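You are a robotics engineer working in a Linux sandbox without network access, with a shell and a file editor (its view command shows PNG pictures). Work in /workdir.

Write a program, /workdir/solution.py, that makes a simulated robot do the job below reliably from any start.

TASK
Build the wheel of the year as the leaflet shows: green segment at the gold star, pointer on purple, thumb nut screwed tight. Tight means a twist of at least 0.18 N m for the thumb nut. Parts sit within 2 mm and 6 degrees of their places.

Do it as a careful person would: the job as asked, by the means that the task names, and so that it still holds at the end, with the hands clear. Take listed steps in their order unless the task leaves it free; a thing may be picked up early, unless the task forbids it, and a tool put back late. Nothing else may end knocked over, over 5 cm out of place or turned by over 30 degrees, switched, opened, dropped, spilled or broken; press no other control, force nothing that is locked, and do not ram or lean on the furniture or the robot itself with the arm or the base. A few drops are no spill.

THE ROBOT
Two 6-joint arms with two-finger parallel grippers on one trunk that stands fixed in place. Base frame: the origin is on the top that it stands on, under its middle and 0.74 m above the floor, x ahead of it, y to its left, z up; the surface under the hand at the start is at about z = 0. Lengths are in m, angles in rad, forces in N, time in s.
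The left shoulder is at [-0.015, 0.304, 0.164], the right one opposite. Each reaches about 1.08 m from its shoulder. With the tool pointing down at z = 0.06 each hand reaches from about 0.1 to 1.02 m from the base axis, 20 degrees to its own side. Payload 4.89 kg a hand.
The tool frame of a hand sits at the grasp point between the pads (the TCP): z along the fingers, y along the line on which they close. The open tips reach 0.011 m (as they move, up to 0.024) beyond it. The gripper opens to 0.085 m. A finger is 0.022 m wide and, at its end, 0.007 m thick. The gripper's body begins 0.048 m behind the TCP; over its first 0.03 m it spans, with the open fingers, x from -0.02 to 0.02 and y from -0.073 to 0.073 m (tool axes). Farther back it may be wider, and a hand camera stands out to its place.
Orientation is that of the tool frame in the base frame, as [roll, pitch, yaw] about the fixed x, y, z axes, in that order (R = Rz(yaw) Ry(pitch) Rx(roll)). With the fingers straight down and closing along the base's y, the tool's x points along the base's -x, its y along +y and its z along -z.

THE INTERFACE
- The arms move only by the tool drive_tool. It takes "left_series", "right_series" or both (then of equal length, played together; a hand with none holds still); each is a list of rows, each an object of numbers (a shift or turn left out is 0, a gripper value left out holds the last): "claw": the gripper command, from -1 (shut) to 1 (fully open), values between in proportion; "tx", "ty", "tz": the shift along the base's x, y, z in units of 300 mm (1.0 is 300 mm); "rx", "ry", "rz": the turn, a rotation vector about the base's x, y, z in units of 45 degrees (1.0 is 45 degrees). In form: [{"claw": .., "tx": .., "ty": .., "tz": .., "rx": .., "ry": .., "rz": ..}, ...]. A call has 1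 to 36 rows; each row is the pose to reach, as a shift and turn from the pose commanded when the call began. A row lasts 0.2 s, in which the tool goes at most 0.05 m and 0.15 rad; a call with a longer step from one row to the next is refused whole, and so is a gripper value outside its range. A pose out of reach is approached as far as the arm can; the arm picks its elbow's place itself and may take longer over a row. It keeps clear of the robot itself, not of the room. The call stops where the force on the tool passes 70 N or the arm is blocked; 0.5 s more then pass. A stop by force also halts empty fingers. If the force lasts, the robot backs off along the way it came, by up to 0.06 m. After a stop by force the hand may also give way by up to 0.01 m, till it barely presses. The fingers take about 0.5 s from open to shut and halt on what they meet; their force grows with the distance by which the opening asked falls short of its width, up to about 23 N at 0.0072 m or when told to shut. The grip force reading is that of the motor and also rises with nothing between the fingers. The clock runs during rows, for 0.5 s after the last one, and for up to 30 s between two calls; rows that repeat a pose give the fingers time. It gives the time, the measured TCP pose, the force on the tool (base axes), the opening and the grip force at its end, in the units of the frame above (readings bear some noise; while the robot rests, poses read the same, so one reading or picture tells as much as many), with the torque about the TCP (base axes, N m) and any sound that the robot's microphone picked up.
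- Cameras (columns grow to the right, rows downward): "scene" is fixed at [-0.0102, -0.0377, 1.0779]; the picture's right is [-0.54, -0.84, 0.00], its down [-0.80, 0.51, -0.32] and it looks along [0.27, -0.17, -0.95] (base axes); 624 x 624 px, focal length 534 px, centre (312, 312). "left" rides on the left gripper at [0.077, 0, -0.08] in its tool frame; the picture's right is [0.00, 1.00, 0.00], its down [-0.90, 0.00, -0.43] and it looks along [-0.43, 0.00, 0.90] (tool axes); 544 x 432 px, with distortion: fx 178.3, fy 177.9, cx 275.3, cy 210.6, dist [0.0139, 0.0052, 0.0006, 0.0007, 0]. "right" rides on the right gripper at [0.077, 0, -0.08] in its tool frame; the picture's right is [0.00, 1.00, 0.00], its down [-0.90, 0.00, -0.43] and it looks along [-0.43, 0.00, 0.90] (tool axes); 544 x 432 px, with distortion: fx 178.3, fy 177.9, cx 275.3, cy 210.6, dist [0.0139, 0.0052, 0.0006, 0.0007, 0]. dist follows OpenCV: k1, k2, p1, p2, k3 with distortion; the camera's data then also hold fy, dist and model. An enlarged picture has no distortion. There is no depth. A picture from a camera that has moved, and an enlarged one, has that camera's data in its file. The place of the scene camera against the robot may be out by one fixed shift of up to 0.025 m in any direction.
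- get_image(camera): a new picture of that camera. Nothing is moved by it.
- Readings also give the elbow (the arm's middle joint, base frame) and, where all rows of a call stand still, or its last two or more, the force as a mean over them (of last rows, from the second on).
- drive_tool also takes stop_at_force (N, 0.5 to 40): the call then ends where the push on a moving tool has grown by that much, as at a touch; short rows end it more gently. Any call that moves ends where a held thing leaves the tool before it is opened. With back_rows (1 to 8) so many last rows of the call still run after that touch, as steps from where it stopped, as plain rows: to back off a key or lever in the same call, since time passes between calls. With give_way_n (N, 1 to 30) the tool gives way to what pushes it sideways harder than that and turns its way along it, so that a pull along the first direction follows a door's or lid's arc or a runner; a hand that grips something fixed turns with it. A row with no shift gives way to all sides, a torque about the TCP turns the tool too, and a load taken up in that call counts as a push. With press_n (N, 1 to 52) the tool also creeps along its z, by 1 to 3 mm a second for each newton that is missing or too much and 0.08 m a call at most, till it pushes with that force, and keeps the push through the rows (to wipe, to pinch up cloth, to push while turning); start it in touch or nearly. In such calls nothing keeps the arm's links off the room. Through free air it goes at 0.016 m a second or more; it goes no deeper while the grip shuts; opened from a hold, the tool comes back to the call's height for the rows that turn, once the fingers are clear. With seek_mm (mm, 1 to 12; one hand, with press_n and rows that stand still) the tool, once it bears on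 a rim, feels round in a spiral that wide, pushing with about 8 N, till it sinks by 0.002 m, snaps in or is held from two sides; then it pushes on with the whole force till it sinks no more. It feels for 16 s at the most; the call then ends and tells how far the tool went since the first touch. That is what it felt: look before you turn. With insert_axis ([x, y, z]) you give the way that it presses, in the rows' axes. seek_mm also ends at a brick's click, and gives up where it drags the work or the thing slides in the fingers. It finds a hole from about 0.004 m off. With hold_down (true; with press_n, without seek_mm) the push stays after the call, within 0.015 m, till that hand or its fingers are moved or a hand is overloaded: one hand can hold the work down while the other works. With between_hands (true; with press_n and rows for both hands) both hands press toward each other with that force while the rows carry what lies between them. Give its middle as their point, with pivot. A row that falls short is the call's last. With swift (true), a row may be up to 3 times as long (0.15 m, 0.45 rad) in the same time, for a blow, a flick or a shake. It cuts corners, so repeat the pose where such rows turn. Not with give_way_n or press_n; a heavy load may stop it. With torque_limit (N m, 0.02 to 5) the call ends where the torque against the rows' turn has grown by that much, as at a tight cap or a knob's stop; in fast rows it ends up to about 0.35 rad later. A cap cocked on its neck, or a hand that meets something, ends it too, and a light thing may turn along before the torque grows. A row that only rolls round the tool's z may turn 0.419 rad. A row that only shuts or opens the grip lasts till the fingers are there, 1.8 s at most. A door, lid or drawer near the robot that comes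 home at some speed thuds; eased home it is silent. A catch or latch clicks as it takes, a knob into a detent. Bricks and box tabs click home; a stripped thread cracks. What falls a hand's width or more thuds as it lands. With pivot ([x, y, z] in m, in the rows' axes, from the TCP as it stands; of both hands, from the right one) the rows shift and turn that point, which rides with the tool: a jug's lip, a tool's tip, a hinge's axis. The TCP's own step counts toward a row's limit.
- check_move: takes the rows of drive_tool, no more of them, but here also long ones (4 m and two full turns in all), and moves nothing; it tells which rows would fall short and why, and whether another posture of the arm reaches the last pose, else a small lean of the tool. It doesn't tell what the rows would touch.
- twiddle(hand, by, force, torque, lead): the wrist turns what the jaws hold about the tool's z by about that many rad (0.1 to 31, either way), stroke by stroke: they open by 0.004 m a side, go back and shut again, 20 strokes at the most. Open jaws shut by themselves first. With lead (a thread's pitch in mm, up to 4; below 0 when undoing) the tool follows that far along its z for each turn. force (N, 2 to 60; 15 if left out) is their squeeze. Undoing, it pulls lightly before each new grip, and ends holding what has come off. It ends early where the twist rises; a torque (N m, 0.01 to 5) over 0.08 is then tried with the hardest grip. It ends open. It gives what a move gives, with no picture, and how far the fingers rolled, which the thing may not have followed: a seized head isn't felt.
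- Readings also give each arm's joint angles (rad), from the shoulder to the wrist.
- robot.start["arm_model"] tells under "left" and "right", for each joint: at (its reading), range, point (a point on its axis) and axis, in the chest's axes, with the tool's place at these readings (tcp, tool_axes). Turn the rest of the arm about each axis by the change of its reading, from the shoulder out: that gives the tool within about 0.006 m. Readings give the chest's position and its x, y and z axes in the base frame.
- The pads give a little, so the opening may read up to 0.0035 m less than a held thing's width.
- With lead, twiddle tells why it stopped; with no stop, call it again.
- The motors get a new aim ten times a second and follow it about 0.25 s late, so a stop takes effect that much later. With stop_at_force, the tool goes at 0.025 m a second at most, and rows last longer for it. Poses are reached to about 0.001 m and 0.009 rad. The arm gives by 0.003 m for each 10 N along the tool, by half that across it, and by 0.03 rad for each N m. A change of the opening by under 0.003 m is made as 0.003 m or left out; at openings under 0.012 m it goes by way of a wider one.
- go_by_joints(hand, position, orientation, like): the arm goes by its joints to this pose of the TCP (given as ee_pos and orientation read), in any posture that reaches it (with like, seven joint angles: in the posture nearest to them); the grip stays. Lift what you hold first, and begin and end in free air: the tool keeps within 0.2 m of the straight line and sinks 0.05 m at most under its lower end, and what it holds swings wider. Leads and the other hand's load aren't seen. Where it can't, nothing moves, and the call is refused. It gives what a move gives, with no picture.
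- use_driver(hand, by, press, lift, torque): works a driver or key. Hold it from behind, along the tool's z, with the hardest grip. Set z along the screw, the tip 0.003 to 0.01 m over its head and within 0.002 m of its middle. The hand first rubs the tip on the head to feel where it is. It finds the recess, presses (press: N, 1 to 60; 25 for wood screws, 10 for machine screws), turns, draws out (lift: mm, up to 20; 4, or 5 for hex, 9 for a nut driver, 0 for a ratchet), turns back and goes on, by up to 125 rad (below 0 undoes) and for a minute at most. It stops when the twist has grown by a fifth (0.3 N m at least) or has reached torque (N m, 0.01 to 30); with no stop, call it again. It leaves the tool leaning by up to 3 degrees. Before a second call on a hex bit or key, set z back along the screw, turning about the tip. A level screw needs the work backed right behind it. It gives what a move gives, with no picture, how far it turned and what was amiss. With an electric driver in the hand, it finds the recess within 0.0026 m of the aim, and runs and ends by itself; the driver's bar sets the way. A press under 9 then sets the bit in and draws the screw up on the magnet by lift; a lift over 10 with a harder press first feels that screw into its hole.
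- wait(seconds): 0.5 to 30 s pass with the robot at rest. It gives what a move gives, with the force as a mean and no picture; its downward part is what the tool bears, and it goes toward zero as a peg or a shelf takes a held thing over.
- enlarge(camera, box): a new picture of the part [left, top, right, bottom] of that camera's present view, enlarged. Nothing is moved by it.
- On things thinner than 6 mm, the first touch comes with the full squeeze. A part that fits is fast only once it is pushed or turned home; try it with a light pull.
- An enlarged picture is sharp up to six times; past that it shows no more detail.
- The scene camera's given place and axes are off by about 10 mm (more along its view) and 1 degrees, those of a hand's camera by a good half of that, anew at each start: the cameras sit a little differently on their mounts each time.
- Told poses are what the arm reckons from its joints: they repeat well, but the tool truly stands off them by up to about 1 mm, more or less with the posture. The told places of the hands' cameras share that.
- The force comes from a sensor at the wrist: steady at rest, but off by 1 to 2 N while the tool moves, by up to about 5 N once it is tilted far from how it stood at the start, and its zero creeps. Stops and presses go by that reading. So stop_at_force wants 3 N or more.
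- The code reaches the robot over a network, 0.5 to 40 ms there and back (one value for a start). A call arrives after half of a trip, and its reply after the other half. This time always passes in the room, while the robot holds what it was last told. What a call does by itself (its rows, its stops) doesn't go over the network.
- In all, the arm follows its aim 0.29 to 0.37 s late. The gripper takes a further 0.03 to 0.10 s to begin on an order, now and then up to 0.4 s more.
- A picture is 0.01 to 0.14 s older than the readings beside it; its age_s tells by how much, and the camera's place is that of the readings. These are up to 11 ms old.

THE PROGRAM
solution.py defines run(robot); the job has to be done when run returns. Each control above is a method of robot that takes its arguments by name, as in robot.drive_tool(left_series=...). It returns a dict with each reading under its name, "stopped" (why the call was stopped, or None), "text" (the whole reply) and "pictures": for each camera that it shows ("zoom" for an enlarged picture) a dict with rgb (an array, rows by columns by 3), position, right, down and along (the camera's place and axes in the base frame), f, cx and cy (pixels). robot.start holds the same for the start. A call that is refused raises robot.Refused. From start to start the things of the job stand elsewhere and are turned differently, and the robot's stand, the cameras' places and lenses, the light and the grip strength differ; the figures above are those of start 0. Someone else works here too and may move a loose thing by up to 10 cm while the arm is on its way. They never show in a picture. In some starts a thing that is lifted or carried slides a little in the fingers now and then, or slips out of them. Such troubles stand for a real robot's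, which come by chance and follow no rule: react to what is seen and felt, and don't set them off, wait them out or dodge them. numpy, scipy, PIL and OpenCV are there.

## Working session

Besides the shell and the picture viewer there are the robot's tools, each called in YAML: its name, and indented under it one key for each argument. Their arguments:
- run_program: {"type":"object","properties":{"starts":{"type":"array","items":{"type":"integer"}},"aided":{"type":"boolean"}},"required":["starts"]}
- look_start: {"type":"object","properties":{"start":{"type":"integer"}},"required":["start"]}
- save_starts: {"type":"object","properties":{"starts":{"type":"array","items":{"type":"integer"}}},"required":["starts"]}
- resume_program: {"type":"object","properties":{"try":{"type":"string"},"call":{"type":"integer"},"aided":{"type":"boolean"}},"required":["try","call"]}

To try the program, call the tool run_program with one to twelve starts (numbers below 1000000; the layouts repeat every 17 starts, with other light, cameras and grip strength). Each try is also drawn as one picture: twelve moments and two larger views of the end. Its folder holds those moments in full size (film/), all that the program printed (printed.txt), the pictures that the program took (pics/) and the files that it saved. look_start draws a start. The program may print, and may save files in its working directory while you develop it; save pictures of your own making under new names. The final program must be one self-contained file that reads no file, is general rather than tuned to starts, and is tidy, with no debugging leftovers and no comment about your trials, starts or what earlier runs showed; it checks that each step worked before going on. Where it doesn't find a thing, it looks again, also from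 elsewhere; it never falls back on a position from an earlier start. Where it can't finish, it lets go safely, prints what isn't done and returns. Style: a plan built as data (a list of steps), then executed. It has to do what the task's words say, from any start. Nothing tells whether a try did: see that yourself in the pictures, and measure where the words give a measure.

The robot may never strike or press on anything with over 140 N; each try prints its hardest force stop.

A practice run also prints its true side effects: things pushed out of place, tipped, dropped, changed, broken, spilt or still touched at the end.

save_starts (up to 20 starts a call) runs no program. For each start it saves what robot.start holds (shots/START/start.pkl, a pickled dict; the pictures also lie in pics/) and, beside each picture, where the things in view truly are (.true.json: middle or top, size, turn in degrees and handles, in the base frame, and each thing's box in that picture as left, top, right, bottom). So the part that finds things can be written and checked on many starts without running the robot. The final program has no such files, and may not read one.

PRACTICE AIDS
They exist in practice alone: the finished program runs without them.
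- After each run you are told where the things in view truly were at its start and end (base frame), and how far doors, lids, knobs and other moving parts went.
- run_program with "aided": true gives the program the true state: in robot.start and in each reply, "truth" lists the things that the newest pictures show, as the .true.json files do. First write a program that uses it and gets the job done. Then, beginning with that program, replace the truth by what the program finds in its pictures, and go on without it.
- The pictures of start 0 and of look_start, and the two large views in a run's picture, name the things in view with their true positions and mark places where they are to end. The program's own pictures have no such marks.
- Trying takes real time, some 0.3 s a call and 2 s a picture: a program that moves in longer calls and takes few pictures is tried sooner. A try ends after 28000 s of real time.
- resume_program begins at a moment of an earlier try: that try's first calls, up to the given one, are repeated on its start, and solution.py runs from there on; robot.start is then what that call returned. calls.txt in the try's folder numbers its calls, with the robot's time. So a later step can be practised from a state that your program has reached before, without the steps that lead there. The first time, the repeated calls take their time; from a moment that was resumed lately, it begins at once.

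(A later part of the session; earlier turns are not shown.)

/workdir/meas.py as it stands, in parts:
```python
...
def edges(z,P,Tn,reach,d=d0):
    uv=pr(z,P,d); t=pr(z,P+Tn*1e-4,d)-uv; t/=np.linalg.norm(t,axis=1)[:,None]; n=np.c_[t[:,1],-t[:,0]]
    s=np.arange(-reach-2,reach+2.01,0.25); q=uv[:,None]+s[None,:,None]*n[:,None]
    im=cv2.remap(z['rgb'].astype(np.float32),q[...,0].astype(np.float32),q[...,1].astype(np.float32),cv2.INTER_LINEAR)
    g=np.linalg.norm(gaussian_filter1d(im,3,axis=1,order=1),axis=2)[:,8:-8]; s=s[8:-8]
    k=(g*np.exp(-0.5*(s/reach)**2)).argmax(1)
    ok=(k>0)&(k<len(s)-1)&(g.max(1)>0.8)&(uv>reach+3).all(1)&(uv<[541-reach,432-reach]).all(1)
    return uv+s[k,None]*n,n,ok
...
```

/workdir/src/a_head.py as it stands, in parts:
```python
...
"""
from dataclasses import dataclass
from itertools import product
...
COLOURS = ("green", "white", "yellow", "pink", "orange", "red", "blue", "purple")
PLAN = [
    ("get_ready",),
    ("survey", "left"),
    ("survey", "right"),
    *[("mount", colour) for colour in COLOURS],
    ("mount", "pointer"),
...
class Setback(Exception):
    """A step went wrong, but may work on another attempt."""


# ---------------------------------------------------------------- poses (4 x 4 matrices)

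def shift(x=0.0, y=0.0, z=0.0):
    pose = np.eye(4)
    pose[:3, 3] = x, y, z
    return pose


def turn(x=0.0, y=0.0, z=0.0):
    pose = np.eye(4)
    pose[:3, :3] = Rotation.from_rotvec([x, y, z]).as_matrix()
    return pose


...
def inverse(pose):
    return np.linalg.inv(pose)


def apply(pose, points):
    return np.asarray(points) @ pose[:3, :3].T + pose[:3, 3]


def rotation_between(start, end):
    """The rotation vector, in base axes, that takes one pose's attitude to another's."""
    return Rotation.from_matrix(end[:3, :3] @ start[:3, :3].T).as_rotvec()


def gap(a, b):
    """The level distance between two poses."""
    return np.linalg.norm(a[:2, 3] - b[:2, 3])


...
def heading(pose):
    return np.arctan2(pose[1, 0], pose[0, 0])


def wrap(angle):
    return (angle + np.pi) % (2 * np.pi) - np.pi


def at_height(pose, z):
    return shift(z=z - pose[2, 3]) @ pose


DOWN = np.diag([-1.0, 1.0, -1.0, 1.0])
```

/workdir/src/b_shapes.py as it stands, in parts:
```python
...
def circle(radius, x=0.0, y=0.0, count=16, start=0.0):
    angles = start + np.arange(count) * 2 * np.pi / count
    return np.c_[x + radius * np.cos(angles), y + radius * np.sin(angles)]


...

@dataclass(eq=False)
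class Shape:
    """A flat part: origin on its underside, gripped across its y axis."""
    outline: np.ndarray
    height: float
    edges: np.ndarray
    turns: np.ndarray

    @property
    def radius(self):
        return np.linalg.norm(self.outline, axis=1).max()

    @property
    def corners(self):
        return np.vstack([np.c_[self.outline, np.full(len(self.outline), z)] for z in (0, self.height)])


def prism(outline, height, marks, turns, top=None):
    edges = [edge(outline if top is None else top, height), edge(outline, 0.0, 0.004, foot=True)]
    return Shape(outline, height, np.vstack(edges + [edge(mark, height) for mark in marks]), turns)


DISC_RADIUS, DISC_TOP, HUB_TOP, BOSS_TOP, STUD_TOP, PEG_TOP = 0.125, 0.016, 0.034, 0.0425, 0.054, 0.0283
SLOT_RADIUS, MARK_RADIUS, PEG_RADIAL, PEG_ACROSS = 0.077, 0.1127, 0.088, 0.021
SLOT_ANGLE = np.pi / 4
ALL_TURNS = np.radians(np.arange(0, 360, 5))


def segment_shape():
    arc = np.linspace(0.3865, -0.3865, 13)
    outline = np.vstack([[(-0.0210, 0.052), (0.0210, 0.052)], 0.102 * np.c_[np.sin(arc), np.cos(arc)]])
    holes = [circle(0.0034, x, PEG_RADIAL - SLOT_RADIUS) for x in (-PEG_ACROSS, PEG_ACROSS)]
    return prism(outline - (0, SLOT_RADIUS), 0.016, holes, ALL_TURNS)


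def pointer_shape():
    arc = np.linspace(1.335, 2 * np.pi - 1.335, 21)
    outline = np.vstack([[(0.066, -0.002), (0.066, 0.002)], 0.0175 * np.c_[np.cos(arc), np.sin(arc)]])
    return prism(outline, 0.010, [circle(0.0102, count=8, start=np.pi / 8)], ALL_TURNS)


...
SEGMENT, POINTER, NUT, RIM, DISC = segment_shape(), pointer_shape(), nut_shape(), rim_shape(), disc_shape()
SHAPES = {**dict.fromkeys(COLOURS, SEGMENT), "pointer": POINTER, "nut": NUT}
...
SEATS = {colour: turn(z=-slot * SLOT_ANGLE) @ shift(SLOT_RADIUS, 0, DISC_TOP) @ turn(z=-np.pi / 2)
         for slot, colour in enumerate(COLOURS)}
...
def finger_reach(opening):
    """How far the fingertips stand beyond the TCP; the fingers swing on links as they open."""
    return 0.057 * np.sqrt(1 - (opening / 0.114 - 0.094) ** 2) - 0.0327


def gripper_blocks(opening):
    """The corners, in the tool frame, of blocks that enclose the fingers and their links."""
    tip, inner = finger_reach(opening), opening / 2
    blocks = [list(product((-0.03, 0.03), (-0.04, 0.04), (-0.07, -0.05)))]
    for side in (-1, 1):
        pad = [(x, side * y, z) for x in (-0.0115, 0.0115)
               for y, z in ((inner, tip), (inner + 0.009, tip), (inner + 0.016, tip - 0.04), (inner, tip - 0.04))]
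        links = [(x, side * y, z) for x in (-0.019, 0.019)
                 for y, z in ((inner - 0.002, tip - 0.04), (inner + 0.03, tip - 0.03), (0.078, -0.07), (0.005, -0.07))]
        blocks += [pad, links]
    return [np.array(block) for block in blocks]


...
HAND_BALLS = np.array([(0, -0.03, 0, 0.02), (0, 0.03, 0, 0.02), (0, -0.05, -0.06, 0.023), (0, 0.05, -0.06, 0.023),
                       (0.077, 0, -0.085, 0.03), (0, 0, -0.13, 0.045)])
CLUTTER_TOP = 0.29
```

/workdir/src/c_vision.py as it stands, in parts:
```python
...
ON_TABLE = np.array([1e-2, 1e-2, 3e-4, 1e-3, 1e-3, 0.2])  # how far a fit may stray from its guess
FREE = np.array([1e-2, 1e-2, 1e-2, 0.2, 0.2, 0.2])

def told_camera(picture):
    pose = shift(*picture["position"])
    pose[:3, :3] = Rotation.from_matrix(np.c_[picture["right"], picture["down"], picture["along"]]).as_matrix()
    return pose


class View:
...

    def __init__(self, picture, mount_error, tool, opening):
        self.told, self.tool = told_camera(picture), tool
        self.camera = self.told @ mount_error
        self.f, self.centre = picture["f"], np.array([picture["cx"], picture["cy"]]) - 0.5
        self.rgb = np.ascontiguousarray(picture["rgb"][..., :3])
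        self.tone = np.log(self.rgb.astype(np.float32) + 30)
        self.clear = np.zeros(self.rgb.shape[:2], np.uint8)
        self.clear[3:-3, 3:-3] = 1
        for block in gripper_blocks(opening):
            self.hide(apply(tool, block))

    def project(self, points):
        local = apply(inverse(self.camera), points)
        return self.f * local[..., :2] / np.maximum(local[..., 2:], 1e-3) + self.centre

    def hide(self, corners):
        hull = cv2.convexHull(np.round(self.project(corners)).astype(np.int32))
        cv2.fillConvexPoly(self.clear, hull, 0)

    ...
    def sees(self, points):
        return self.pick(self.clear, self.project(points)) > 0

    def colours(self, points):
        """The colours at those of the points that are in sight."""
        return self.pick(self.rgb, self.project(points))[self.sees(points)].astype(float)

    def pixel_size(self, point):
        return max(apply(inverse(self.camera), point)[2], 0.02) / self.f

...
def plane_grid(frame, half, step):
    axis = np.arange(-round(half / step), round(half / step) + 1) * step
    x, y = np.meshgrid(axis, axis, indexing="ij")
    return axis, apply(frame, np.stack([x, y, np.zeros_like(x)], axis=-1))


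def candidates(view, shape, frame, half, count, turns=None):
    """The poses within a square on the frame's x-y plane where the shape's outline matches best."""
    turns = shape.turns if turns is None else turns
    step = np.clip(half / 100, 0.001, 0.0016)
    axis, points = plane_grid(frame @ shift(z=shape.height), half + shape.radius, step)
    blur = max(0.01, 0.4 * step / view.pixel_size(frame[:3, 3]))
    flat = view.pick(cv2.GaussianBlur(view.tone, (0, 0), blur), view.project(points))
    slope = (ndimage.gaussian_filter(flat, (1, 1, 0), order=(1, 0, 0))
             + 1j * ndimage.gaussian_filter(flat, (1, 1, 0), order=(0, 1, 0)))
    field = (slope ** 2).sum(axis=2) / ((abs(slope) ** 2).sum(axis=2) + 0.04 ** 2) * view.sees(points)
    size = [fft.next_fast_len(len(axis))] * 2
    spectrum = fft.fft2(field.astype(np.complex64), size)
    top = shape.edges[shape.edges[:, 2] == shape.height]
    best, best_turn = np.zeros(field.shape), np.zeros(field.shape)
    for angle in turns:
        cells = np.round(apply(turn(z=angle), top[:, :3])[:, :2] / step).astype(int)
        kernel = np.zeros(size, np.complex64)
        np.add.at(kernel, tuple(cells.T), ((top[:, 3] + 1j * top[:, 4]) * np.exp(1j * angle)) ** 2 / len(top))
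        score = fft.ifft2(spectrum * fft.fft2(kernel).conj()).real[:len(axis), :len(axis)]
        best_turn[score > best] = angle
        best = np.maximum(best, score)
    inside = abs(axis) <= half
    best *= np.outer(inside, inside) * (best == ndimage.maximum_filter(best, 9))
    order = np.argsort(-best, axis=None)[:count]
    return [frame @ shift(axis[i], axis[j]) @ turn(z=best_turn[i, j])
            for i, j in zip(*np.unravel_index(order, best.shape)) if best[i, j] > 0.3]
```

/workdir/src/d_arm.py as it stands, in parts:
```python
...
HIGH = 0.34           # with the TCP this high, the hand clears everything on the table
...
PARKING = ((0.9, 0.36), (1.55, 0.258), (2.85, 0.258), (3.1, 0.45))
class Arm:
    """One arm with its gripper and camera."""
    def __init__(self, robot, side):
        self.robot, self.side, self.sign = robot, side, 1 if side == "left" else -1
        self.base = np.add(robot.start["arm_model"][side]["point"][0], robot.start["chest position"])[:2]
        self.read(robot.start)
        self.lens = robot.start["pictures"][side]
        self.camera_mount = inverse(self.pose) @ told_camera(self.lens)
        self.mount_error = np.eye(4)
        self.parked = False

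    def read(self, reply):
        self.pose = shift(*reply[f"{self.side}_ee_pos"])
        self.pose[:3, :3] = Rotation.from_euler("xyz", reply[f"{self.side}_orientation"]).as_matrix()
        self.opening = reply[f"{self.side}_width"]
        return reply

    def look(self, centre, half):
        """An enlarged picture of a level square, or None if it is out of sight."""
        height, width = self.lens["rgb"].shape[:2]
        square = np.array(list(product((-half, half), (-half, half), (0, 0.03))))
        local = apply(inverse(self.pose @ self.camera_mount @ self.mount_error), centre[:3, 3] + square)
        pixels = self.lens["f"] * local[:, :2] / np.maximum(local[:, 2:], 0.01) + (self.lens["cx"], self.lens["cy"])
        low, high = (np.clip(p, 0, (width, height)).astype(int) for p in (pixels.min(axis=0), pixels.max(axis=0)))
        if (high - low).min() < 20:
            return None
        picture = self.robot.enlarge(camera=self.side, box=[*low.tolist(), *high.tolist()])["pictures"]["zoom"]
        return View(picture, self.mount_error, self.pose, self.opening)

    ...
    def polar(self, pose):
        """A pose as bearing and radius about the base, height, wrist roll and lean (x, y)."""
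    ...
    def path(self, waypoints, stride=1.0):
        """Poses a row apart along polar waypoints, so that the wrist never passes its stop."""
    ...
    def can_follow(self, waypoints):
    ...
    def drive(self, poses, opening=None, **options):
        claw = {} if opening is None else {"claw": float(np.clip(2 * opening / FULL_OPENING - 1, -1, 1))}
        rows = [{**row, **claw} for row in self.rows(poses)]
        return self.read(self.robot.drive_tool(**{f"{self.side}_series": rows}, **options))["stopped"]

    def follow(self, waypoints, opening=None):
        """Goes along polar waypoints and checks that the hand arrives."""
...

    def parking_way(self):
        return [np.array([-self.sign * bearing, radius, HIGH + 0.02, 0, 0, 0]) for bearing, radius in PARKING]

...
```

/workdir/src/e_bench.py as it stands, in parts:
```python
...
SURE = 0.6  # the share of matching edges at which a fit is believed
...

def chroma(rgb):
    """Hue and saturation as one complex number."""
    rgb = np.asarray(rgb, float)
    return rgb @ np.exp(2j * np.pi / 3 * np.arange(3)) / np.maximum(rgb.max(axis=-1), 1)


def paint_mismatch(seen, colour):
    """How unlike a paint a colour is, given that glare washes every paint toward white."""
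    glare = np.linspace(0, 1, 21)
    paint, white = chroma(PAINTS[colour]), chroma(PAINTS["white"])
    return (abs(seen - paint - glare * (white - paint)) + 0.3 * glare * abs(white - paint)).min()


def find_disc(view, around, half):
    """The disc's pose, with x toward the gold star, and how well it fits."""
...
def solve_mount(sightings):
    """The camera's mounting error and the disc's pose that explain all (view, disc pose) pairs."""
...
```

View /workdir/view/a.png

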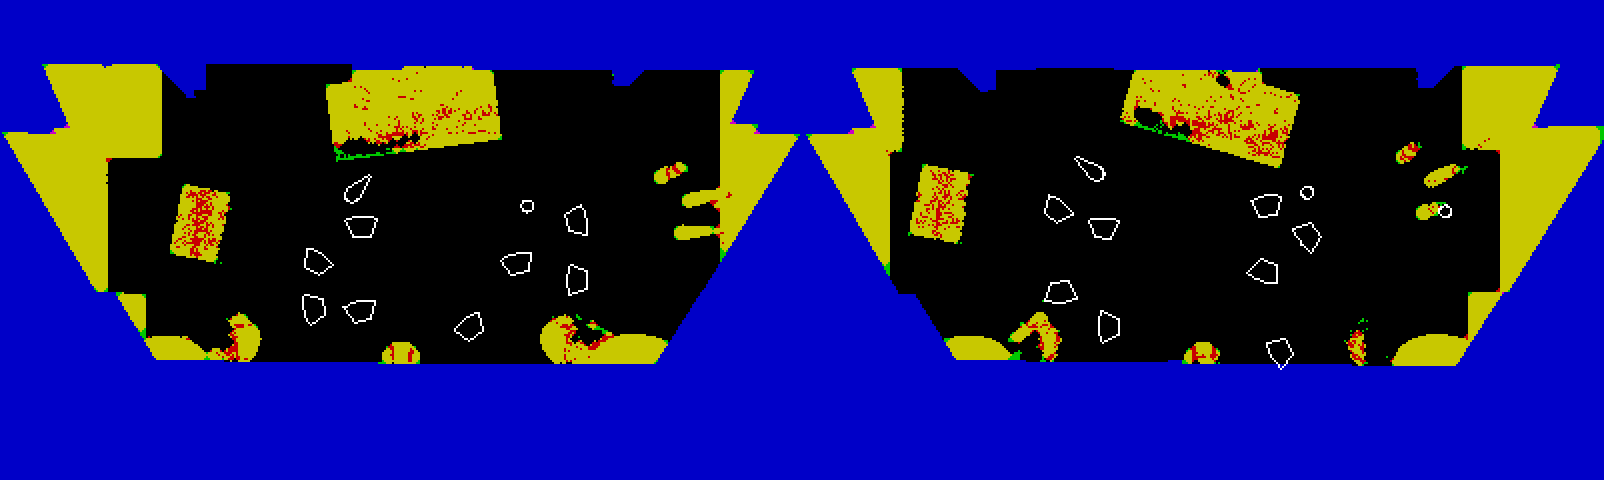

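```bash
cd /workdir && python3 - <<'EOF'
p='/workdir/src/e_bench.py'; s=open(p).read()
a=s.index("@dataclass(eq=False)\nclass Part")
s=s[:a]+'''@dataclass(eq=False)
class Part:
    shape: Shape
    pose: np.ndarray
    colour: complex = 0j
    viewpoints: set = field(default_factory=set)
    mounted: bool = False

    def seen(self, view, pose):
        """Records a sighting. Of the colours seen, the least washed-out is kept."""
        outline = self.shape.outline
        face = view.colours(apply(pose, np.c_[0.7 * outline, np.full(len(outline), self.shape.height)]))
        if len(face):
            self.colour = max(self.colour, chroma(np.median(face, axis=0)), key=abs)
        self.viewpoints.add(tuple(view.told[:3, 3].round(2)))
        self.pose = pose


class Bench:
    """The disc, the parts, and the footprint of everything else on the table."""
    CELL = 0.005

    def __init__(self):
        self.disc = None
        self.parts = []
        self.axis, self.cells = plane_grid(np.eye(4), 1.0, self.CELL)
        self.seen, self.open = np.zeros((2, *self.cells.shape[:2]), bool)
        self.room = np.ones(self.seen.shape)

    def seat(self, name):
        return self.disc @ SEATS[name]

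    def part(self, name):
        """The part of this name, if seen from two places. Segments are named all together."""
        alike = [part for part in self.parts if part.shape is SHAPES[name] and len(part.viewpoints) > 1]
        if name not in COLOURS:
            return max(alike, key=lambda part: len(part.viewpoints), default=None)
        costs = [[paint_mismatch(part.colour, colour) for part in alike] for colour in COLOURS]
        return {COLOURS[i]: alike[j] for i, j in zip(*linear_sum_assignment(costs)) if costs[i][j] < 0.35}.get(name)

    def missing(self):
        return [name for name in SHAPES if self.part(name) is None]

    def note(self, view, shape, pose):
        for part in self.parts:
            if part.shape is shape and np.linalg.norm(part.pose[:3, 3] - pose[:3, 3]) < 0.012:
                break
        else:
            part = Part(shape, pose)
            self.parts.append(part)
        if not part.mounted:
            part.seen(view, pose)

    def scan(self, view, centre, half):
        """Records the parts that lie on the bare table within a square."""
        for shape in (SEGMENT, POINTER, NUT):
            foot = shape.edges[shape.edges[:, 6] == 1]
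            ring = foot[:, :3] + 0.015 * foot[:, 3:6] + (0, 0, shape.height / 2)
            for guess in candidates(view, shape, centre, half, 8):
                pose, quality = fit(view, shape, guess, ON_TABLE)
                around = apply(pose, ring)
                if quality > SURE and view.sees(around).mean() > 0.7 and view.shows_table(around).mean() > 0.5:
                    self.note(view, shape, pose)

    def map_clutter(self, view):
        """Whatever has never looked like table, disc or part is taken for something tall."""
        sight = view.sees(self.cells)
        covered = ndimage.binary_closing(sight & ~view.shows_table(self.cells), iterations=3)
        self.seen |= sight
        self.open |= ndimage.binary_erosion(sight, iterations=3) & ~ndimage.binary_fill_holes(covered)
        for pose, radius in [(self.disc, DISC_RADIUS)] + [(part.pose, part.shape.radius) for part in self.parts]:
            self.open |= np.linalg.norm(self.cells[..., :2] - pose[:2, 3], axis=2) < radius + 0.005
        clutter = ndimage.binary_opening(ndimage.binary_erosion(self.seen, iterations=3) & ~self.open, iterations=2)
        self.room = self.CELL * (ndimage.distance_transform_edt(~clutter) - ndimage.distance_transform_edt(clutter))

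    def crowding(self, tool_poses):
        """For each pose, how far the hand would intrude on a margin round the clutter."""
        centres = np.array([apply(pose, HAND_BALLS[:, :3]) for pose in tool_poses])
        cells = np.clip(np.round((centres[..., :2] - self.axis[0]) / self.CELL).astype(int), 0, len(self.axis) - 1)
        intrusion = np.maximum(HAND_BALLS[:, 3] + 0.03 - self.room[cells[..., 0], cells[..., 1]], 0)
        return ((intrusion / 0.03) ** 2 * (centres[..., 2] - HAND_BALLS[:, 3] < CLUTTER_TOP)).sum(axis=1)
'''
a=s.index("def chroma"); b=s.index("def paint_mismatch"); ch=s[a:b]; s=s[:a]+s[b:]
open(p,'w').write(s)

p='/workdir/src/c_vision.py'; s=open(p).read()
s=s.replace("def told_camera", ch+"def told_camera")
s=s.replace('''    def __init__(self, picture, mount_error, tool, opening):
        self.told, self.tool = told_camera(picture), tool
        self.camera = self.told @ mount_error
''','''    def __init__(self, picture, arm):
        self.told = told_camera(picture)
        self.camera, self.table_colour = self.told @ arm.mount_error, arm.table_colour
''').replace('''gripper_blocks(opening):
            self.hide(apply(tool, block))''','''gripper_blocks(arm.opening):
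            self.hide(apply(arm.pose, block))''')
s=s.replace('''    def pixel_size''','''    def shows_table(self, points):
        return abs(chroma(self.pick(self.rgb, self.project(points))) - self.table_colour) < 0.13

    def pixel_size''')
s=s.replace("    field = (slope","    directions = (slope").replace("fft.fft2(field.","fft.fft2(directions.").replace("np.zeros(field.shape), np.zeros(field.shape)","np.zeros((2, *directions.shape))")
open(p,'w').write(s)

p='/workdir/src/a_head.py'; s=open(p).read()
s=s.replace("from dataclasses import dataclass","from dataclasses import dataclass, field")
open(p,'w').write(s)

p='/workdir/src/b_shapes.py'; s=open(p).read()
s=s.replace("(0, 0, -0.13, 0.045)])","(0, 0, -0.13, 0.045), (0, 0, -0.22, 0.055)])")
s+='''

def grip_pose(spin, lean):
    """The tool's pose in a part's frame, its tips just off the table. A lean raises the camera."""
    return turn(z=spin) @ shift(z=0.002 + 0.008 * np.cos(lean) + 0.011 * np.sin(lean)) @ turn(y=lean) @ DOWN @ shift(z=-0.014)
'''
open(p,'w').write(s)

p='/workdir/src/d_arm.py'; s=open(p).read()
s=s.replace("View(picture, self.mount_error, self.pose, self.opening)","View(picture, self)")
s=s.replace("        self.mount_error = np.eye(4)\n","        self.mount_error, self.table_colour = np.eye(4), None\n")
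s=s.replace('''An enlarged picture of a level square, or None if it is out of sight.''','''An enlarged picture of a level square.''')
s=s.replace('''            return None
        picture''','''            raise Setback("the place to look at is out of sight")
        picture''')
a=s.index("    def parking_way")
s=s[:a]+'''    def glide(self, target, step=0.03, **options):
        """A short straight move. Gives the reason if it was stopped."""
        move, vector = target[:3, 3] - self.pose[:3, 3], rotation_between(self.pose, target)
        count = int(max(np.linalg.norm(move) / step, np.linalg.norm(vector) / 0.1)) + 1
        attitude = shift(*-self.pose[:3, 3]) @ self.pose
        poses = [shift(*self.pose[:3, 3] + move * share) @ turn(*vector * share) @ attitude
                 for share in np.arange(1, count + 1) / count]
        return self.drive(poses + poses[-1:], **options)

    def set_opening(self, opening):
        self.drive([self.pose], opening)

    def ways_to(self, target, floor):
        """Ways to a pose that cross the table at the floor height or above, each with its detour."""
        start, end = self.polar(self.pose), self.polar(target)
        for height, bulge in product((floor, max(floor, 0.2), HIGH), (0, -0.07, 0.07, -0.14)):
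            up, down = climb(start, height), climb(end, height)
            middle = (up[-1] + down[-1]) / 2 + (0, bulge, 0, 0, 0, 0)
            yield [*up, middle, *down[::-1], end], 2 * (height - floor) + abs(bulge)

    def can_reach(self, *poses):
        """Whether the hand could come down from above to the first pose and go on through the rest."""
        goals = [self.polar(pose) for pose in poses]
        return self.can_follow([*climb(self.polar(self.pose), HIGH), *climb(goals[0], HIGH)[::-1], *goals])

    def parking_way(self):
        return [np.array([-self.sign * bearing, radius, HIGH + 0.02, 0, 0, 0]) for bearing, radius in PARKING]

    def park(self):
        if not self.parked:
            self.follow(climb(self.polar(self.pose), HIGH + 0.02) + self.parking_way())
            self.parked = True

    def unpark(self):
        if self.parked:
            self.follow(self.parking_way()[::-1])
            self.parked = False


def climb(polar, height):
    """Polar waypoints up to a height: straight up at first, then within easy reach at that height."""
    height = max(height, polar[2])
    clear = np.r_[polar[:2], min(polar[2] + 0.06, height), polar[3:]]
    easy = np.clip(polar[1], 0.26, 0.96 - 0.6 * height) if height > clear[2] else polar[1]
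    return [clear, np.r_[polar[0], easy, height, polar[3:]]]
'''
open(p,'w').write(s)
EOF
cat > src/f_job.py <<'EOF'


# ---------------------------------------------------------------- the job

ATTEMPTS = 8
CARRY_HEIGHT = STUD_TOP + 0.008  # of a carried part's underside
HOVER = {SEGMENT: 0.020, POINTER: 0.023, NUT: 0.009}  # above its seat, where a part is lined up
TWIST = 0.28

# Where the hands look from, for the left arm: x, y, yaw. The right arm's are mirrored.
LOOKOUTS = ((0.38, 0.04, 0.0), (0.40, 0.38, 1.4), (0.22, -0.25, -1.5))
MORE_LOOKOUTS = ((0.28, 0.22, 2.2), (0.48, 0.25, 0.3), (0.42, 0.55, 0.6), (0.30, -0.34, -0.4), (0.25, 0.0, 2.0))
# Yaw and offsets from the disc's middle for the pictures that calibrate a camera.
CALIBRATION = ((1.2, 0.02, 0.04, 0.13), (0.3, 0.02, -0.05, 0.11), (-1.2, 0.02, -0.04, 0.15), (-0.4, 0.03, 0.05, 0.12),
               (0.0, 0.02, 0.0, 0.2))


class Builder:
    def __init__(self, robot):
        self.robot = robot
        self.arms = {side: Arm(robot, side) for side in ("left", "right")}
        self.bench = Bench()
        self.failed_grips = []
        self.load = None  # while a part is held: the arm, the part and the tool's pose when it took it

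    # ---- getting about

    def bring_out(self, arm):
        for other in self.arms.values():
            if other is not arm:
                other.park()
        arm.unpark()

    def arms_for(self, place):
        """Both arms, the one with the easier reach to the place first."""
        def strain(arm):
            radius = arm.polar(place @ DOWN)[1]
            return max(radius - 0.85, 0.26 - radius, 0), radius
        return sorted(self.arms.values(), key=strain)

    def travel(self, arm, target, floor=0.11):
        """Goes to a pose by the lowest, shortest way that is in reach and clear of the clutter."""
        usual = self.bench.crowding([arm.pose, target]).max()

        def cost(option):
            way, detour = option
            crossing = arm.path(way[1:4]) or [target]
            return np.maximum(self.bench.crowding(crossing) - usual, 0).sum() + detour

        for way, _ in sorted(arm.ways_to(target, floor), key=cost):
            if arm.can_follow(way):
                return arm.follow(way)
        raise OutOfReach(f"the {arm.side} arm has no way to {target[:3, 3].round(2)}")

    def visit(self, arm, poses):
        """Goes to each of the poses that is in reach, and yields there."""
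        for pose in poses:
            try:
                self.travel(arm, pose)
            except OutOfReach:
                continue
            yield pose

    # ---- looking

    def get_ready(self):
        for arm in sorted(self.arms.values(), key=lambda arm: abs(arm.pose[1, 3])):
            arm.park()

    def lookouts(self, arm, places):
        return [shift(x, arm.sign * y, HIGH) @ turn(z=arm.sign * yaw) @ DOWN for x, y, yaw in places]

    def sight_disc(self, arm):
        for pose in self.visit(arm, self.lookouts(arm, LOOKOUTS + MORE_LOOKOUTS)):
            below = shift(*apply(pose, (0.05, 0, 0))[:2])
            view = arm.look(below, 0.28)
            disc, quality = find_disc(view, below, 0.22)
            if quality > SURE:
                return view, disc
        raise Setback("the disc is not to be seen")

    def calibrate(self, arm):
        arm.mount_error = np.eye(4)
        view, disc = self.sight_disc(arm)
        around = apply(disc, np.c_[circle(DISC_RADIUS + 0.02, count=90), np.zeros(90)])
        arm.table_colour = chroma(np.median(view.colours(around), axis=0))
        sightings = [(view, disc)]
        middle = shift(*disc[:2, 3])
        for _ in self.visit(arm, [middle @ turn(z=yaw) @ shift(*offset) @ DOWN for yaw, *offset in CALIBRATION]):
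            arm.mount_error, disc = solve_mount(sightings)
            view = arm.look(middle, 0.13)
            seen, quality = find_disc(view, disc, 0.03)
            if quality > SURE and abs(wrap(heading(seen) - heading(disc))) < 0.1:
                sightings.append((view, seen))
            if len(sightings) == 5:
                break
        if len(sightings) < 4:
            raise Setback(f"too few clear pictures to calibrate the {arm.side} camera")
        arm.mount_error, self.bench.disc = solve_mount(sightings)

    def look_round(self, arm, poses):
        """Looks for parts to both sides from each pose, and yields after each."""
        for pose in self.visit(arm, poses):
            for across in (-0.16, 0.16):
                centre = shift(*apply(pose, (0.04, across, 0))[:2])
                view = arm.look(centre, 0.18)
                self.bench.scan(view, centre, 0.22)
                self.bench.map_clutter(view)
            yield pose

    def survey(self, side):
        arm = self.arms[side]
        self.bring_out(arm)
        self.calibrate(arm)
        list(self.look_round(arm, self.lookouts(arm, LOOKOUTS)))

    def search(self, name):
        """Looks over the whole table until the part is found."""
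        for arm in sorted(self.arms.values(), key=lambda arm: arm.parked):
            self.bring_out(arm)
            for _ in self.look_round(arm, self.lookouts(arm, MORE_LOOKOUTS + LOOKOUTS)):
                if self.bench.part(name):
                    return
        raise Setback(f"the {name} part is not to be seen")

    def lose(self, arm, part, place, reason):
        """Forgets a part that is not where it was thought to be, and looks for it round a place."""
        self.bench.parts.remove(part)
        self.load = None
        wanted = len(self.bench.missing())
        x, y = place[:2, 3]
        bearing = arm.polar(place @ DOWN)[0]
        above = [shift(x, y, 0.22) @ turn(z=bearing + yaw) @ shift(0.03) @ DOWN for yaw in (0, 1.2, -1.2, 2.4, -2.4)]
        above = [pose if self.bench.crowding([pose])[0] < 0.5 else at_height(pose, HIGH) for pose in above]
        for _ in self.visit(arm, above):
            self.bench.scan(arm.look(shift(x, y), 0.15), shift(x, y), 0.15)
            if len(self.bench.missing()) < wanted:
                break
        raise Setback(reason)

    def check_place(self, arm, part):
        """Looks at a loose part from close by, and brings its pose up to date."""
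        view = arm.look(part.pose, 0.06)
        pose, quality = fit(view, part.shape, part.pose, ON_TABLE if part.pose[2, 3] < 0.002 else FREE)
        if quality < SURE - 0.15:
            self.lose(arm, part, part.pose, "the part has been moved")
        part.seen(view, pose)

    # ---- handling

    def plan_grip(self, name, part):
        """Brings out an arm that can take the part and seat it, and gives the grip for that."""
        seat = self.bench.seat(name)
        spins = np.arange(8) * np.pi / 4 if part.shape is NUT else (0, np.pi)
        leans = (0,) if part.shape is NUT else np.radians([0, 15, 30, 42])
        for arm in self.arms_for(part.pose):
            self.bring_out(arm)

            def cost(choice):
                poses = [part.pose @ grip_pose(*choice), seat @ grip_pose(*choice)]
                rolls = sum(arm.polar(pose)[3] ** 2 for pose in poses)
                tried = self.failed_grips.count((name, arm.side, choice))
                return self.bench.crowding(poses).sum() + 10 * choice[1] + 0.02 * rolls + 2 * tried

            for choice in sorted(product(spins, leans), key=cost):
                grip = grip_pose(*choice)
                if all(arm.can_reach(shift(z=0.065) @ place @ grip, place @ grip) for place in (part.pose, seat)):
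                    self.failed_grips.append((name, arm.side, choice))
                    return arm, grip
        raise Setback(f"neither arm reaches the {name} part")

    def pick(self, name, part):
        arm, grip = self.plan_grip(name, part)
        width = np.ptp(part.shape.outline[:, 1])
        arm.set_opening(width + 0.016)
        self.travel(arm, shift(z=0.065) @ part.pose @ grip)
        self.check_place(arm, part)
        arm.glide(shift(z=part.shape.height + 0.006) @ part.pose @ grip)
        self.check_place(arm, part)
        if self.bench.part(name) is not part:
            raise Setback(f"from close by, this is not the {name} part")
        arm.glide(shift(z=part.shape.height + 0.003) @ part.pose @ grip)
        if arm.glide(part.pose @ grip, 0.004, stop_at_force=5):
            arm.glide(shift(z=0.05) @ arm.pose)
            raise Setback("the fingers met something on the way down")
        arm.set_opening(0)
        self.load = arm, part, arm.pose
        if abs(arm.opening - width) > 0.004:
            self.put_back()
            raise Setback("the fingers did not close on the part as they should")
        return arm, inverse(arm.pose) @ part.pose

    def let_go(self, arm):
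        arm.set_opening(arm.opening + 0.012)
        self.load = None
        arm.glide(shift(z=0.06) @ arm.pose)

    def put_back(self):
        """Sets a held part down where it was taken from."""
        arm, part, origin = self.load
        if gap(arm.pose, origin) > 0.003:
            self.travel(arm, shift(z=0.02) @ origin, origin[2, 3] + CARRY_HEIGHT)
        arm.glide(origin, 0.002, stop_at_force=4)
        self.let_go(arm)

    def line_up(self, arm, name, part, hold):
        """Brings the held part exactly above its seat, by seeing both in one picture."""
        shape = part.shape
        for _ in range(6):
            view = arm.look(shift(*(arm.pose[:3, 3] + self.bench.disc[:3, 3]) / 2), 0.1)
            held, quality = fit(view, shape, arm.pose @ hold, FREE)
            if quality < SURE - 0.15:
                raise Setback("the part is not seen in the fingers")
            hold = inverse(arm.pose) @ held
            view.hide(apply(held, shape.corners))
            for other in self.bench.parts:
                if other.mounted:
                    view.hide(apply(other.pose, other.shape.corners))
            disc, quality = fit(view, DISC, self.bench.disc, ON_TABLE, 0.003)
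            if quality < SURE - 0.15:
                raise Setback("the disc is not seen under the part")
            self.bench.disc = disc
            goal = shift(z=HOVER[shape]) @ self.bench.seat(name)
            if gap(held, goal) < 0.0003 and np.linalg.norm(rotation_between(held, goal)) < 0.012:
                return hold
            arm.glide(goal @ inverse(hold))
        return hold

    def lower_home(self, arm, name, hold, feel):
        """Lowers the part onto its seat. Tells whether it went all the way."""
        def height():
            return (arm.pose @ hold)[2, 3] - self.bench.seat(name)[2, 3]

        arm.glide(shift(z=-height() - 0.002) @ arm.pose, 0.002, stop_at_force=5)
        if height() > 0.0015 and feel:
            arm.drive([arm.pose] * 3, press_n=12, seek_mm=2, insert_axis=[0, 0, -1])
        return height() < 0.0015

    def place(self, arm, name, part, hold):
        floor = arm.pose[2, 3] + CARRY_HEIGHT - part.pose[2, 3]
        hover = shift(z=HOVER[part.shape])
        self.travel(arm, hover @ self.bench.seat(name) @ inverse(hold), floor)
        for attempt in range(3):
            hold = self.line_up(arm, name, part, hold)
            if self.lower_home(arm, name, hold, feel=attempt > 0):
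                return
            arm.glide(at_height(arm.pose, (hover @ self.bench.seat(name) @ inverse(hold))[2, 3]), 0.01)
        raise Setback(f"the {name} part does not go onto its seat")

    def is_seated(self, view, name, seat):
        pose, quality = fit(view, SHAPES[name], seat, FREE, 0.002)
        offset, angle = np.linalg.norm(pose[:3, 3] - seat[:3, 3]), np.linalg.norm(rotation_between(seat, pose))
        return quality > SURE - 0.15 and offset < 0.002 and angle < 0.08

    def turn_nut(self, arm, angle):
        reply = arm.read(self.robot.twiddle(hand=arm.side, by=angle, force=15, torque=TWIST, lead=1.25))
        self.load = None
        return reply

    def mount(self, name):
        if self.load:
            self.put_back()
        for missing in self.bench.missing():
            if self.bench.part(missing) is None:
                self.search(missing)
        part = self.bench.part(name)
        arm, hold = self.pick(name, part)
        try:
            self.place(arm, name, part, hold)
        except Setback as setback:
            if arm.opening < np.ptp(part.shape.outline[:, 1]) - 0.008 or "left the tool" in str(setback):
                self.lose(arm, part, arm.pose, f"the {name} part slipped from the fingers")
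            raise
        seat = self.bench.seat(name)
        if part.shape is NUT:
            self.turn_nut(arm, 6.3)
            seat = shift(z=-0.00125) @ seat
        self.let_go(arm)
        part.pose = seat
        if not self.is_seated(arm.look(seat, 0.06), name, seat):
            raise Setback(f"the {name} part is not seated")
        part.mounted = True

    def tighten(self):
        arm = min(self.arms.values(), key=lambda arm: arm.parked)
        nut = self.bench.part("nut")
        self.check_place(arm, nut)
        grip = shift(*nut.pose[:3, 3]) @ turn(z=heading(arm.pose @ DOWN)) @ grip_pose(0, 0)
        arm.glide(shift(z=0.02) @ grip)
        arm.glide(grip, 0.004, stop_at_force=5)
        for _ in range(4):
            reply = self.turn_nut(arm, 14)
            if reply["stopped"]:
                break
        self.let_go(arm)

    def inspect(self):
        arm = min(self.arms.values(), key=lambda arm: arm.parked)
        self.travel(arm, shift(*self.bench.disc[:2, 3], 0.17) @ shift(0.04) @ DOWN)
        view = arm.look(self.bench.disc, 0.11)
        for name in SHAPES:
            self.is_seated(view, name, self.bench.seat(name) if name != "nut" else self.bench.disc @ shift(z=0.044))
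        arm.park()


def run(robot):
    builder = Builder(robot)
    for index, (step, *arguments) in enumerate(PLAN):
        for _ in range(ATTEMPTS):
            try:
                getattr(builder, step)(*arguments)
                break
            except (Setback, robot.Refused) as setback:
                print(step, *arguments, "-", setback)
        else:
            print("Not done:", ", ".join(" ".join(item) for item in PLAN[index:]))
            return
    print("The wheel is built.")
EOF
python3 - <<'EOF'
p='/workdir/src/a_head.py'; s=open(p).read()
s=s.replace('''    """A step went wrong, but may work on another attempt."""
''','''    """A step went wrong, but may work on another attempt."""


class OutOfReach(Setback):
    """The arm has no way to a pose, and has not moved."""
''')
open(p,'w').write(s)
EOF
cat > dbg.py <<'EOF'


# ======================= development logging
import pickle as _pk, time as _tm, inspect as _ins
_LOG = []; _TR = {}; _T = [0.0]; _F = open("log.txt", "w"); _t0 = _tm.time()
def _p(*a): print(f"{_T[0]:6.1f}", *a, file=_F, flush=True)
def _v6(p): return np.round(np.r_[p[:3, 3] * 1000, np.degrees(Rotation.from_matrix(p[:3, :3]).as_euler("xyz"))], 1).tolist()
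_View, _fit, _run = View, fit, run
class View(_View):
    def __init__(s, picture, arm):
        super().__init__(picture, arm)
        st = [f.function for f in _ins.stack()[2:4]]
        pic = {k: v for k, v in picture.items() if k != "rgb"}
        s.idx = len(_LOG)
        _LOG.append(dict(tag=st[0], side=arm.side, pic=pic, png=cv2.imencode(".png", s.rgb)[1], tool=arm.pose, opening=arm.opening, err=arm.mount_error, table=arm.table_colour, fits=[], t=_T[0], truth={k: v for k, v in _TR.items()}))
def fit(view, shape, guess, leeway, reach=0.004):
    pose, q = _fit(view, shape, guess, leeway, reach)
    who = _ins.currentframe().f_back.f_code.co_name
    nm = {SEGMENT: "SEGMENT", POINTER: "POINTER", NUT: "NUT", DISC: "DISC", RIM: "RIM"}.get(shape, "?")
    if q > 0.5 or who not in ("scan", "find_disc"):
        _LOG[view.idx]["fits"].append((nm, guess, pose, q))
    if who not in ("scan", "find_disc") and not who.startswith("<"):
        _p(f"  fit#{view.idx} {who} {nm} q={q:.2f}", _v6(pose), "d", _v6(inverse(guess) @ pose))
    return pose, q
class _R:
    def __init__(s, r): s._r = r; s.start = r.start; s.Refused = r.Refused
    def __getattr__(s, n):
        f = getattr(s._r, n)
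        def g(**k):
            try: o = f(**k)
            except s._r.Refused as e:
                _p("REFUSED", n, e); raise
            _T[0] = o.get("t", _T[0])
            for t in o.get("truth", []): _TR[t["name"]] = t
            if n == "check_move":
                if "every row" not in o["text"]: _p("  check:", o["text"][:200].replace("\n", " | "))
            elif n != "enlarge":
                h = k.get("hand") or ("left" if "left_series" in k else "right")
                ex = [l for l in o["text"].split("\n") if not l.startswith(("left_", "right_", "t:", "chest", "left joints", "right joints"))]
                who = [f.function for f in _ins.stack()[1:5] if f.function not in ("drive", "glide", "follow")][:2]
                _p(n[:5], h[0], "/".join(who), len(k.get(h + "_series", [])), np.round(np.array(o[h + "_ee_pos"]) * 1000, 1).tolist(), "w", o[h + "_width"], "F", o[h + "_wrist_force"], "j6", o[h + "_joint angles"][6], o["stopped"] or "", " | ".join(ex)[:400])
            return o
        return g
def _wrap(name):
    f = getattr(Builder, name)
    def g(s, *a):
        _p("==", name, *[x for x in a if isinstance(x, str)], f"real {_tm.time() - _t0:.0f}")
        _B[0] = s
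        try: r = f(s, *a)
        except Exception as e:
            _p("!!", name, repr(e)); raise
        if name == "plan_grip": _p("   grip", r[0].side, _v6(r[1] @ DOWN), "part", _v6(a[1].pose), np.round(a[1].colour, 2))
        if name == "survey": _p("   mount", _v6(s.arms[a[0]].mount_error), "disc", _v6(s.bench.disc), "missing", s.bench.missing(), len(s.bench.parts))
        return r
    setattr(Builder, name, g)
_B = [None]
for _n in ("survey", "mount", "plan_grip", "tighten", "inspect", "search", "put_back"): _wrap(_n)
def run(robot):
    try: _run(_R(robot))
    finally:
        b = _B[0] and _B[0].bench
        _pk.dump(dict(log=_LOG, room=b and b.room.astype(np.float16), parts=b and [(p.pose, p.colour, len(p.viewpoints)) for p in b.parts]), open("dbg.pkl", "wb"))
        print(f"real {_tm.time() - _t0:.0f} s, {len(_LOG)} views")
EOF
cat > build.sh <<'EOF'
#!/bin/sh
cd /workdir
cat src/[a-z]_*.py > solution.py
[ "$1" = final ] || cat dbg.py >> solution.py
python3 -m pyflakes solution.py 2>/dev/null; python3 -m py_compile solution.py; wc -l solution.py
EOF
chmod +x build.sh; ./build.sh; python3 - <<'EOF'
import glob
exec(''.join(open(f).read() for f in sorted(glob.glob('/workdir/src/[a-z]_*.py'))))
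np.set_printoptions(precision=4,suppress=True)
for l in (0,.5):
    g=grip_pose(0,l); print(g[:3,3],'cam',apply(g,(0.077,0,-0.08)),'tips',apply(g,[(-.011,0,finger_reach(.05)),(.011,0,finger_reach(.05))]), finger_reach(.03),finger_reach(.035))
EOF
```

```text
1019 solution.py
[0.    0.    0.024] cam [-0.077  0.     0.104] tips [[ 0.011   0.      0.0032]
 [-0.011   0.      0.0032]] 0.023478570967941148 0.022991757343434588
[0.0067 0.     0.0266] cam [-0.0225  0.      0.1337] tips [[ 0.0064  0.      0.003 ]
 [-0.0129  0.      0.0136]] 0.023478570967941148 0.022991757343434588
```

```bash
cd /workdir && python3 - <<'EOF'
p='/workdir/src/b_shapes.py'; s=open(p).read()
a=s.index("def grip_pose")
s=s[:a]+'''def grip_pose(shape, spin=0.0, lean=0.0):
    """The tool's pose in a part's frame, its tips just off the table. A lean raises the camera."""
    pad_height = 0.0022 + 0.008 * np.cos(lean) + 0.011 * np.sin(lean)
    return turn(z=spin) @ shift(z=pad_height) @ turn(y=lean) @ DOWN @ shift(z=0.008 - finger_reach(shape.width))
'''
s=s.replace('''    @property
    def corners''','''    @property
    def width(self):
        return np.ptp(self.outline[:, 1])

    @property
    def corners''')
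open(p,'w').write(s)
p='/workdir/src/f_job.py'; s=open(p).read()
s=s.replace("grip_pose(*choice)","grip_pose(part.shape, *choice)").replace("grip_pose(0, 0)","grip_pose(NUT)")
s=s.replace("        width = np.ptp(part.shape.outline[:, 1])\n","").replace("arm.set_opening(width + 0.016)","arm.set_opening(part.shape.width + 0.016)").replace("arm.opening - width","arm.opening - part.shape.width").replace("np.ptp(part.shape.outline[:, 1])","part.shape.width")
open(p,'w').write(s)
EOF
./build.sh
```

```text
1023 solution.py
```

run_program:
  starts: [26]
  aided: true

```text
start 26: the program ran to its end; ended at 1478 s after 1045 calls; force stops 0; side effects: none; picture: runs/010_start26/film.png
truly, at the start (base frame, m): slate disc middle [0.34, -0.006, 0.027], turned -94.0 degrees; yule segment middle [0.147, -0.161, 0.008], turned -92.0 degrees; imbolc segment middle [0.33, 0.371, 0.008], turned -71.0 degrees; ostara segment middle [0.357, -0.32, 0.008], turned -73.0 degrees; beltane segment middle [0.246, 0.206, 0.008], turned 140.0 degrees; litha segment middle [0.392, 0.182, 0.008], turned -87.0 degrees; lammas segment middle [0.167, -0.278, 0.008], turned -123.0 degrees; mabon segment middle [0.116, 0.277, 0.008], turned 57.0 degrees; samhain segment middle [0.364, -0.211, 0.008], turned -81.0 degrees; pointer middle [0.51, 0.322, 0.005], turned -6.0 degrees; thumb nut middle [0.456, -0.242, 0.009], turned -59.0 degrees; leaflet middle [0.655, 0.049, 0.133], turned -93.0 degrees; glitter jar middle [0.51, -0.55, 0.026], turned -90.0 degrees; pigment bottle middle [0.45, -0.62, 0.061], turned -90.0 degrees; pigment bottle middle [0.37, -0.6, 0.061], turned -98.0 degrees
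truly, at the end (base frame, m): slate disc middle [0.34, -0.005, 0.027], turned -94.0 degrees; yule segment middle [0.416, -0.01, 0.024], turned -94.0 degrees; imbolc segment middle [0.39, -0.063, 0.024], turned -139.0 degrees; ostara segment middle [0.335, -0.082, 0.024], turned 176.0 degrees; beltane segment middle [0.282, -0.056, 0.024], turned 131.0 degrees; litha segment middle [0.263, 0.0, 0.024], turned 85.0 degrees; lammas segment middle [0.289, 0.053, 0.024], turned 40.0 degrees; mabon segment middle [0.345, 0.072, 0.024], turned -4.0 degrees; samhain segment middle [0.397, 0.046, 0.024], turned -49.0 degrees; pointer middle [0.358, 0.011, 0.038], turned -49.0 degrees; thumb nut middle [0.456, -0.242, 0.009], turned -59.0 degrees
mount green - the pointer part is not to be seen
mount green - the pointer part is not to be seen
mount blue - the disc is not seen under the part
mount blue - the right hand did not arrive (stopped in row 14 (right hand): the held thing left the tool; the commanded pose is now the measured one)
mount blue - the part has been moved
mount pointer - the pointer part is not seated
mount pointer - the pointer part is not seated
mount pointer - the pointer part is not seated
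mount pointer - the pointer part is not seated
mount pointer - the pointer part slipped from the fingers
mount pointer - the pointer part is not to be seen
mount pointer - the pointer part is not to be seen
mount pointer - the pointer part is not to be seen
Not done: mount pointer, mount nut, tighten, inspect
real 2934 s, 371 views
```

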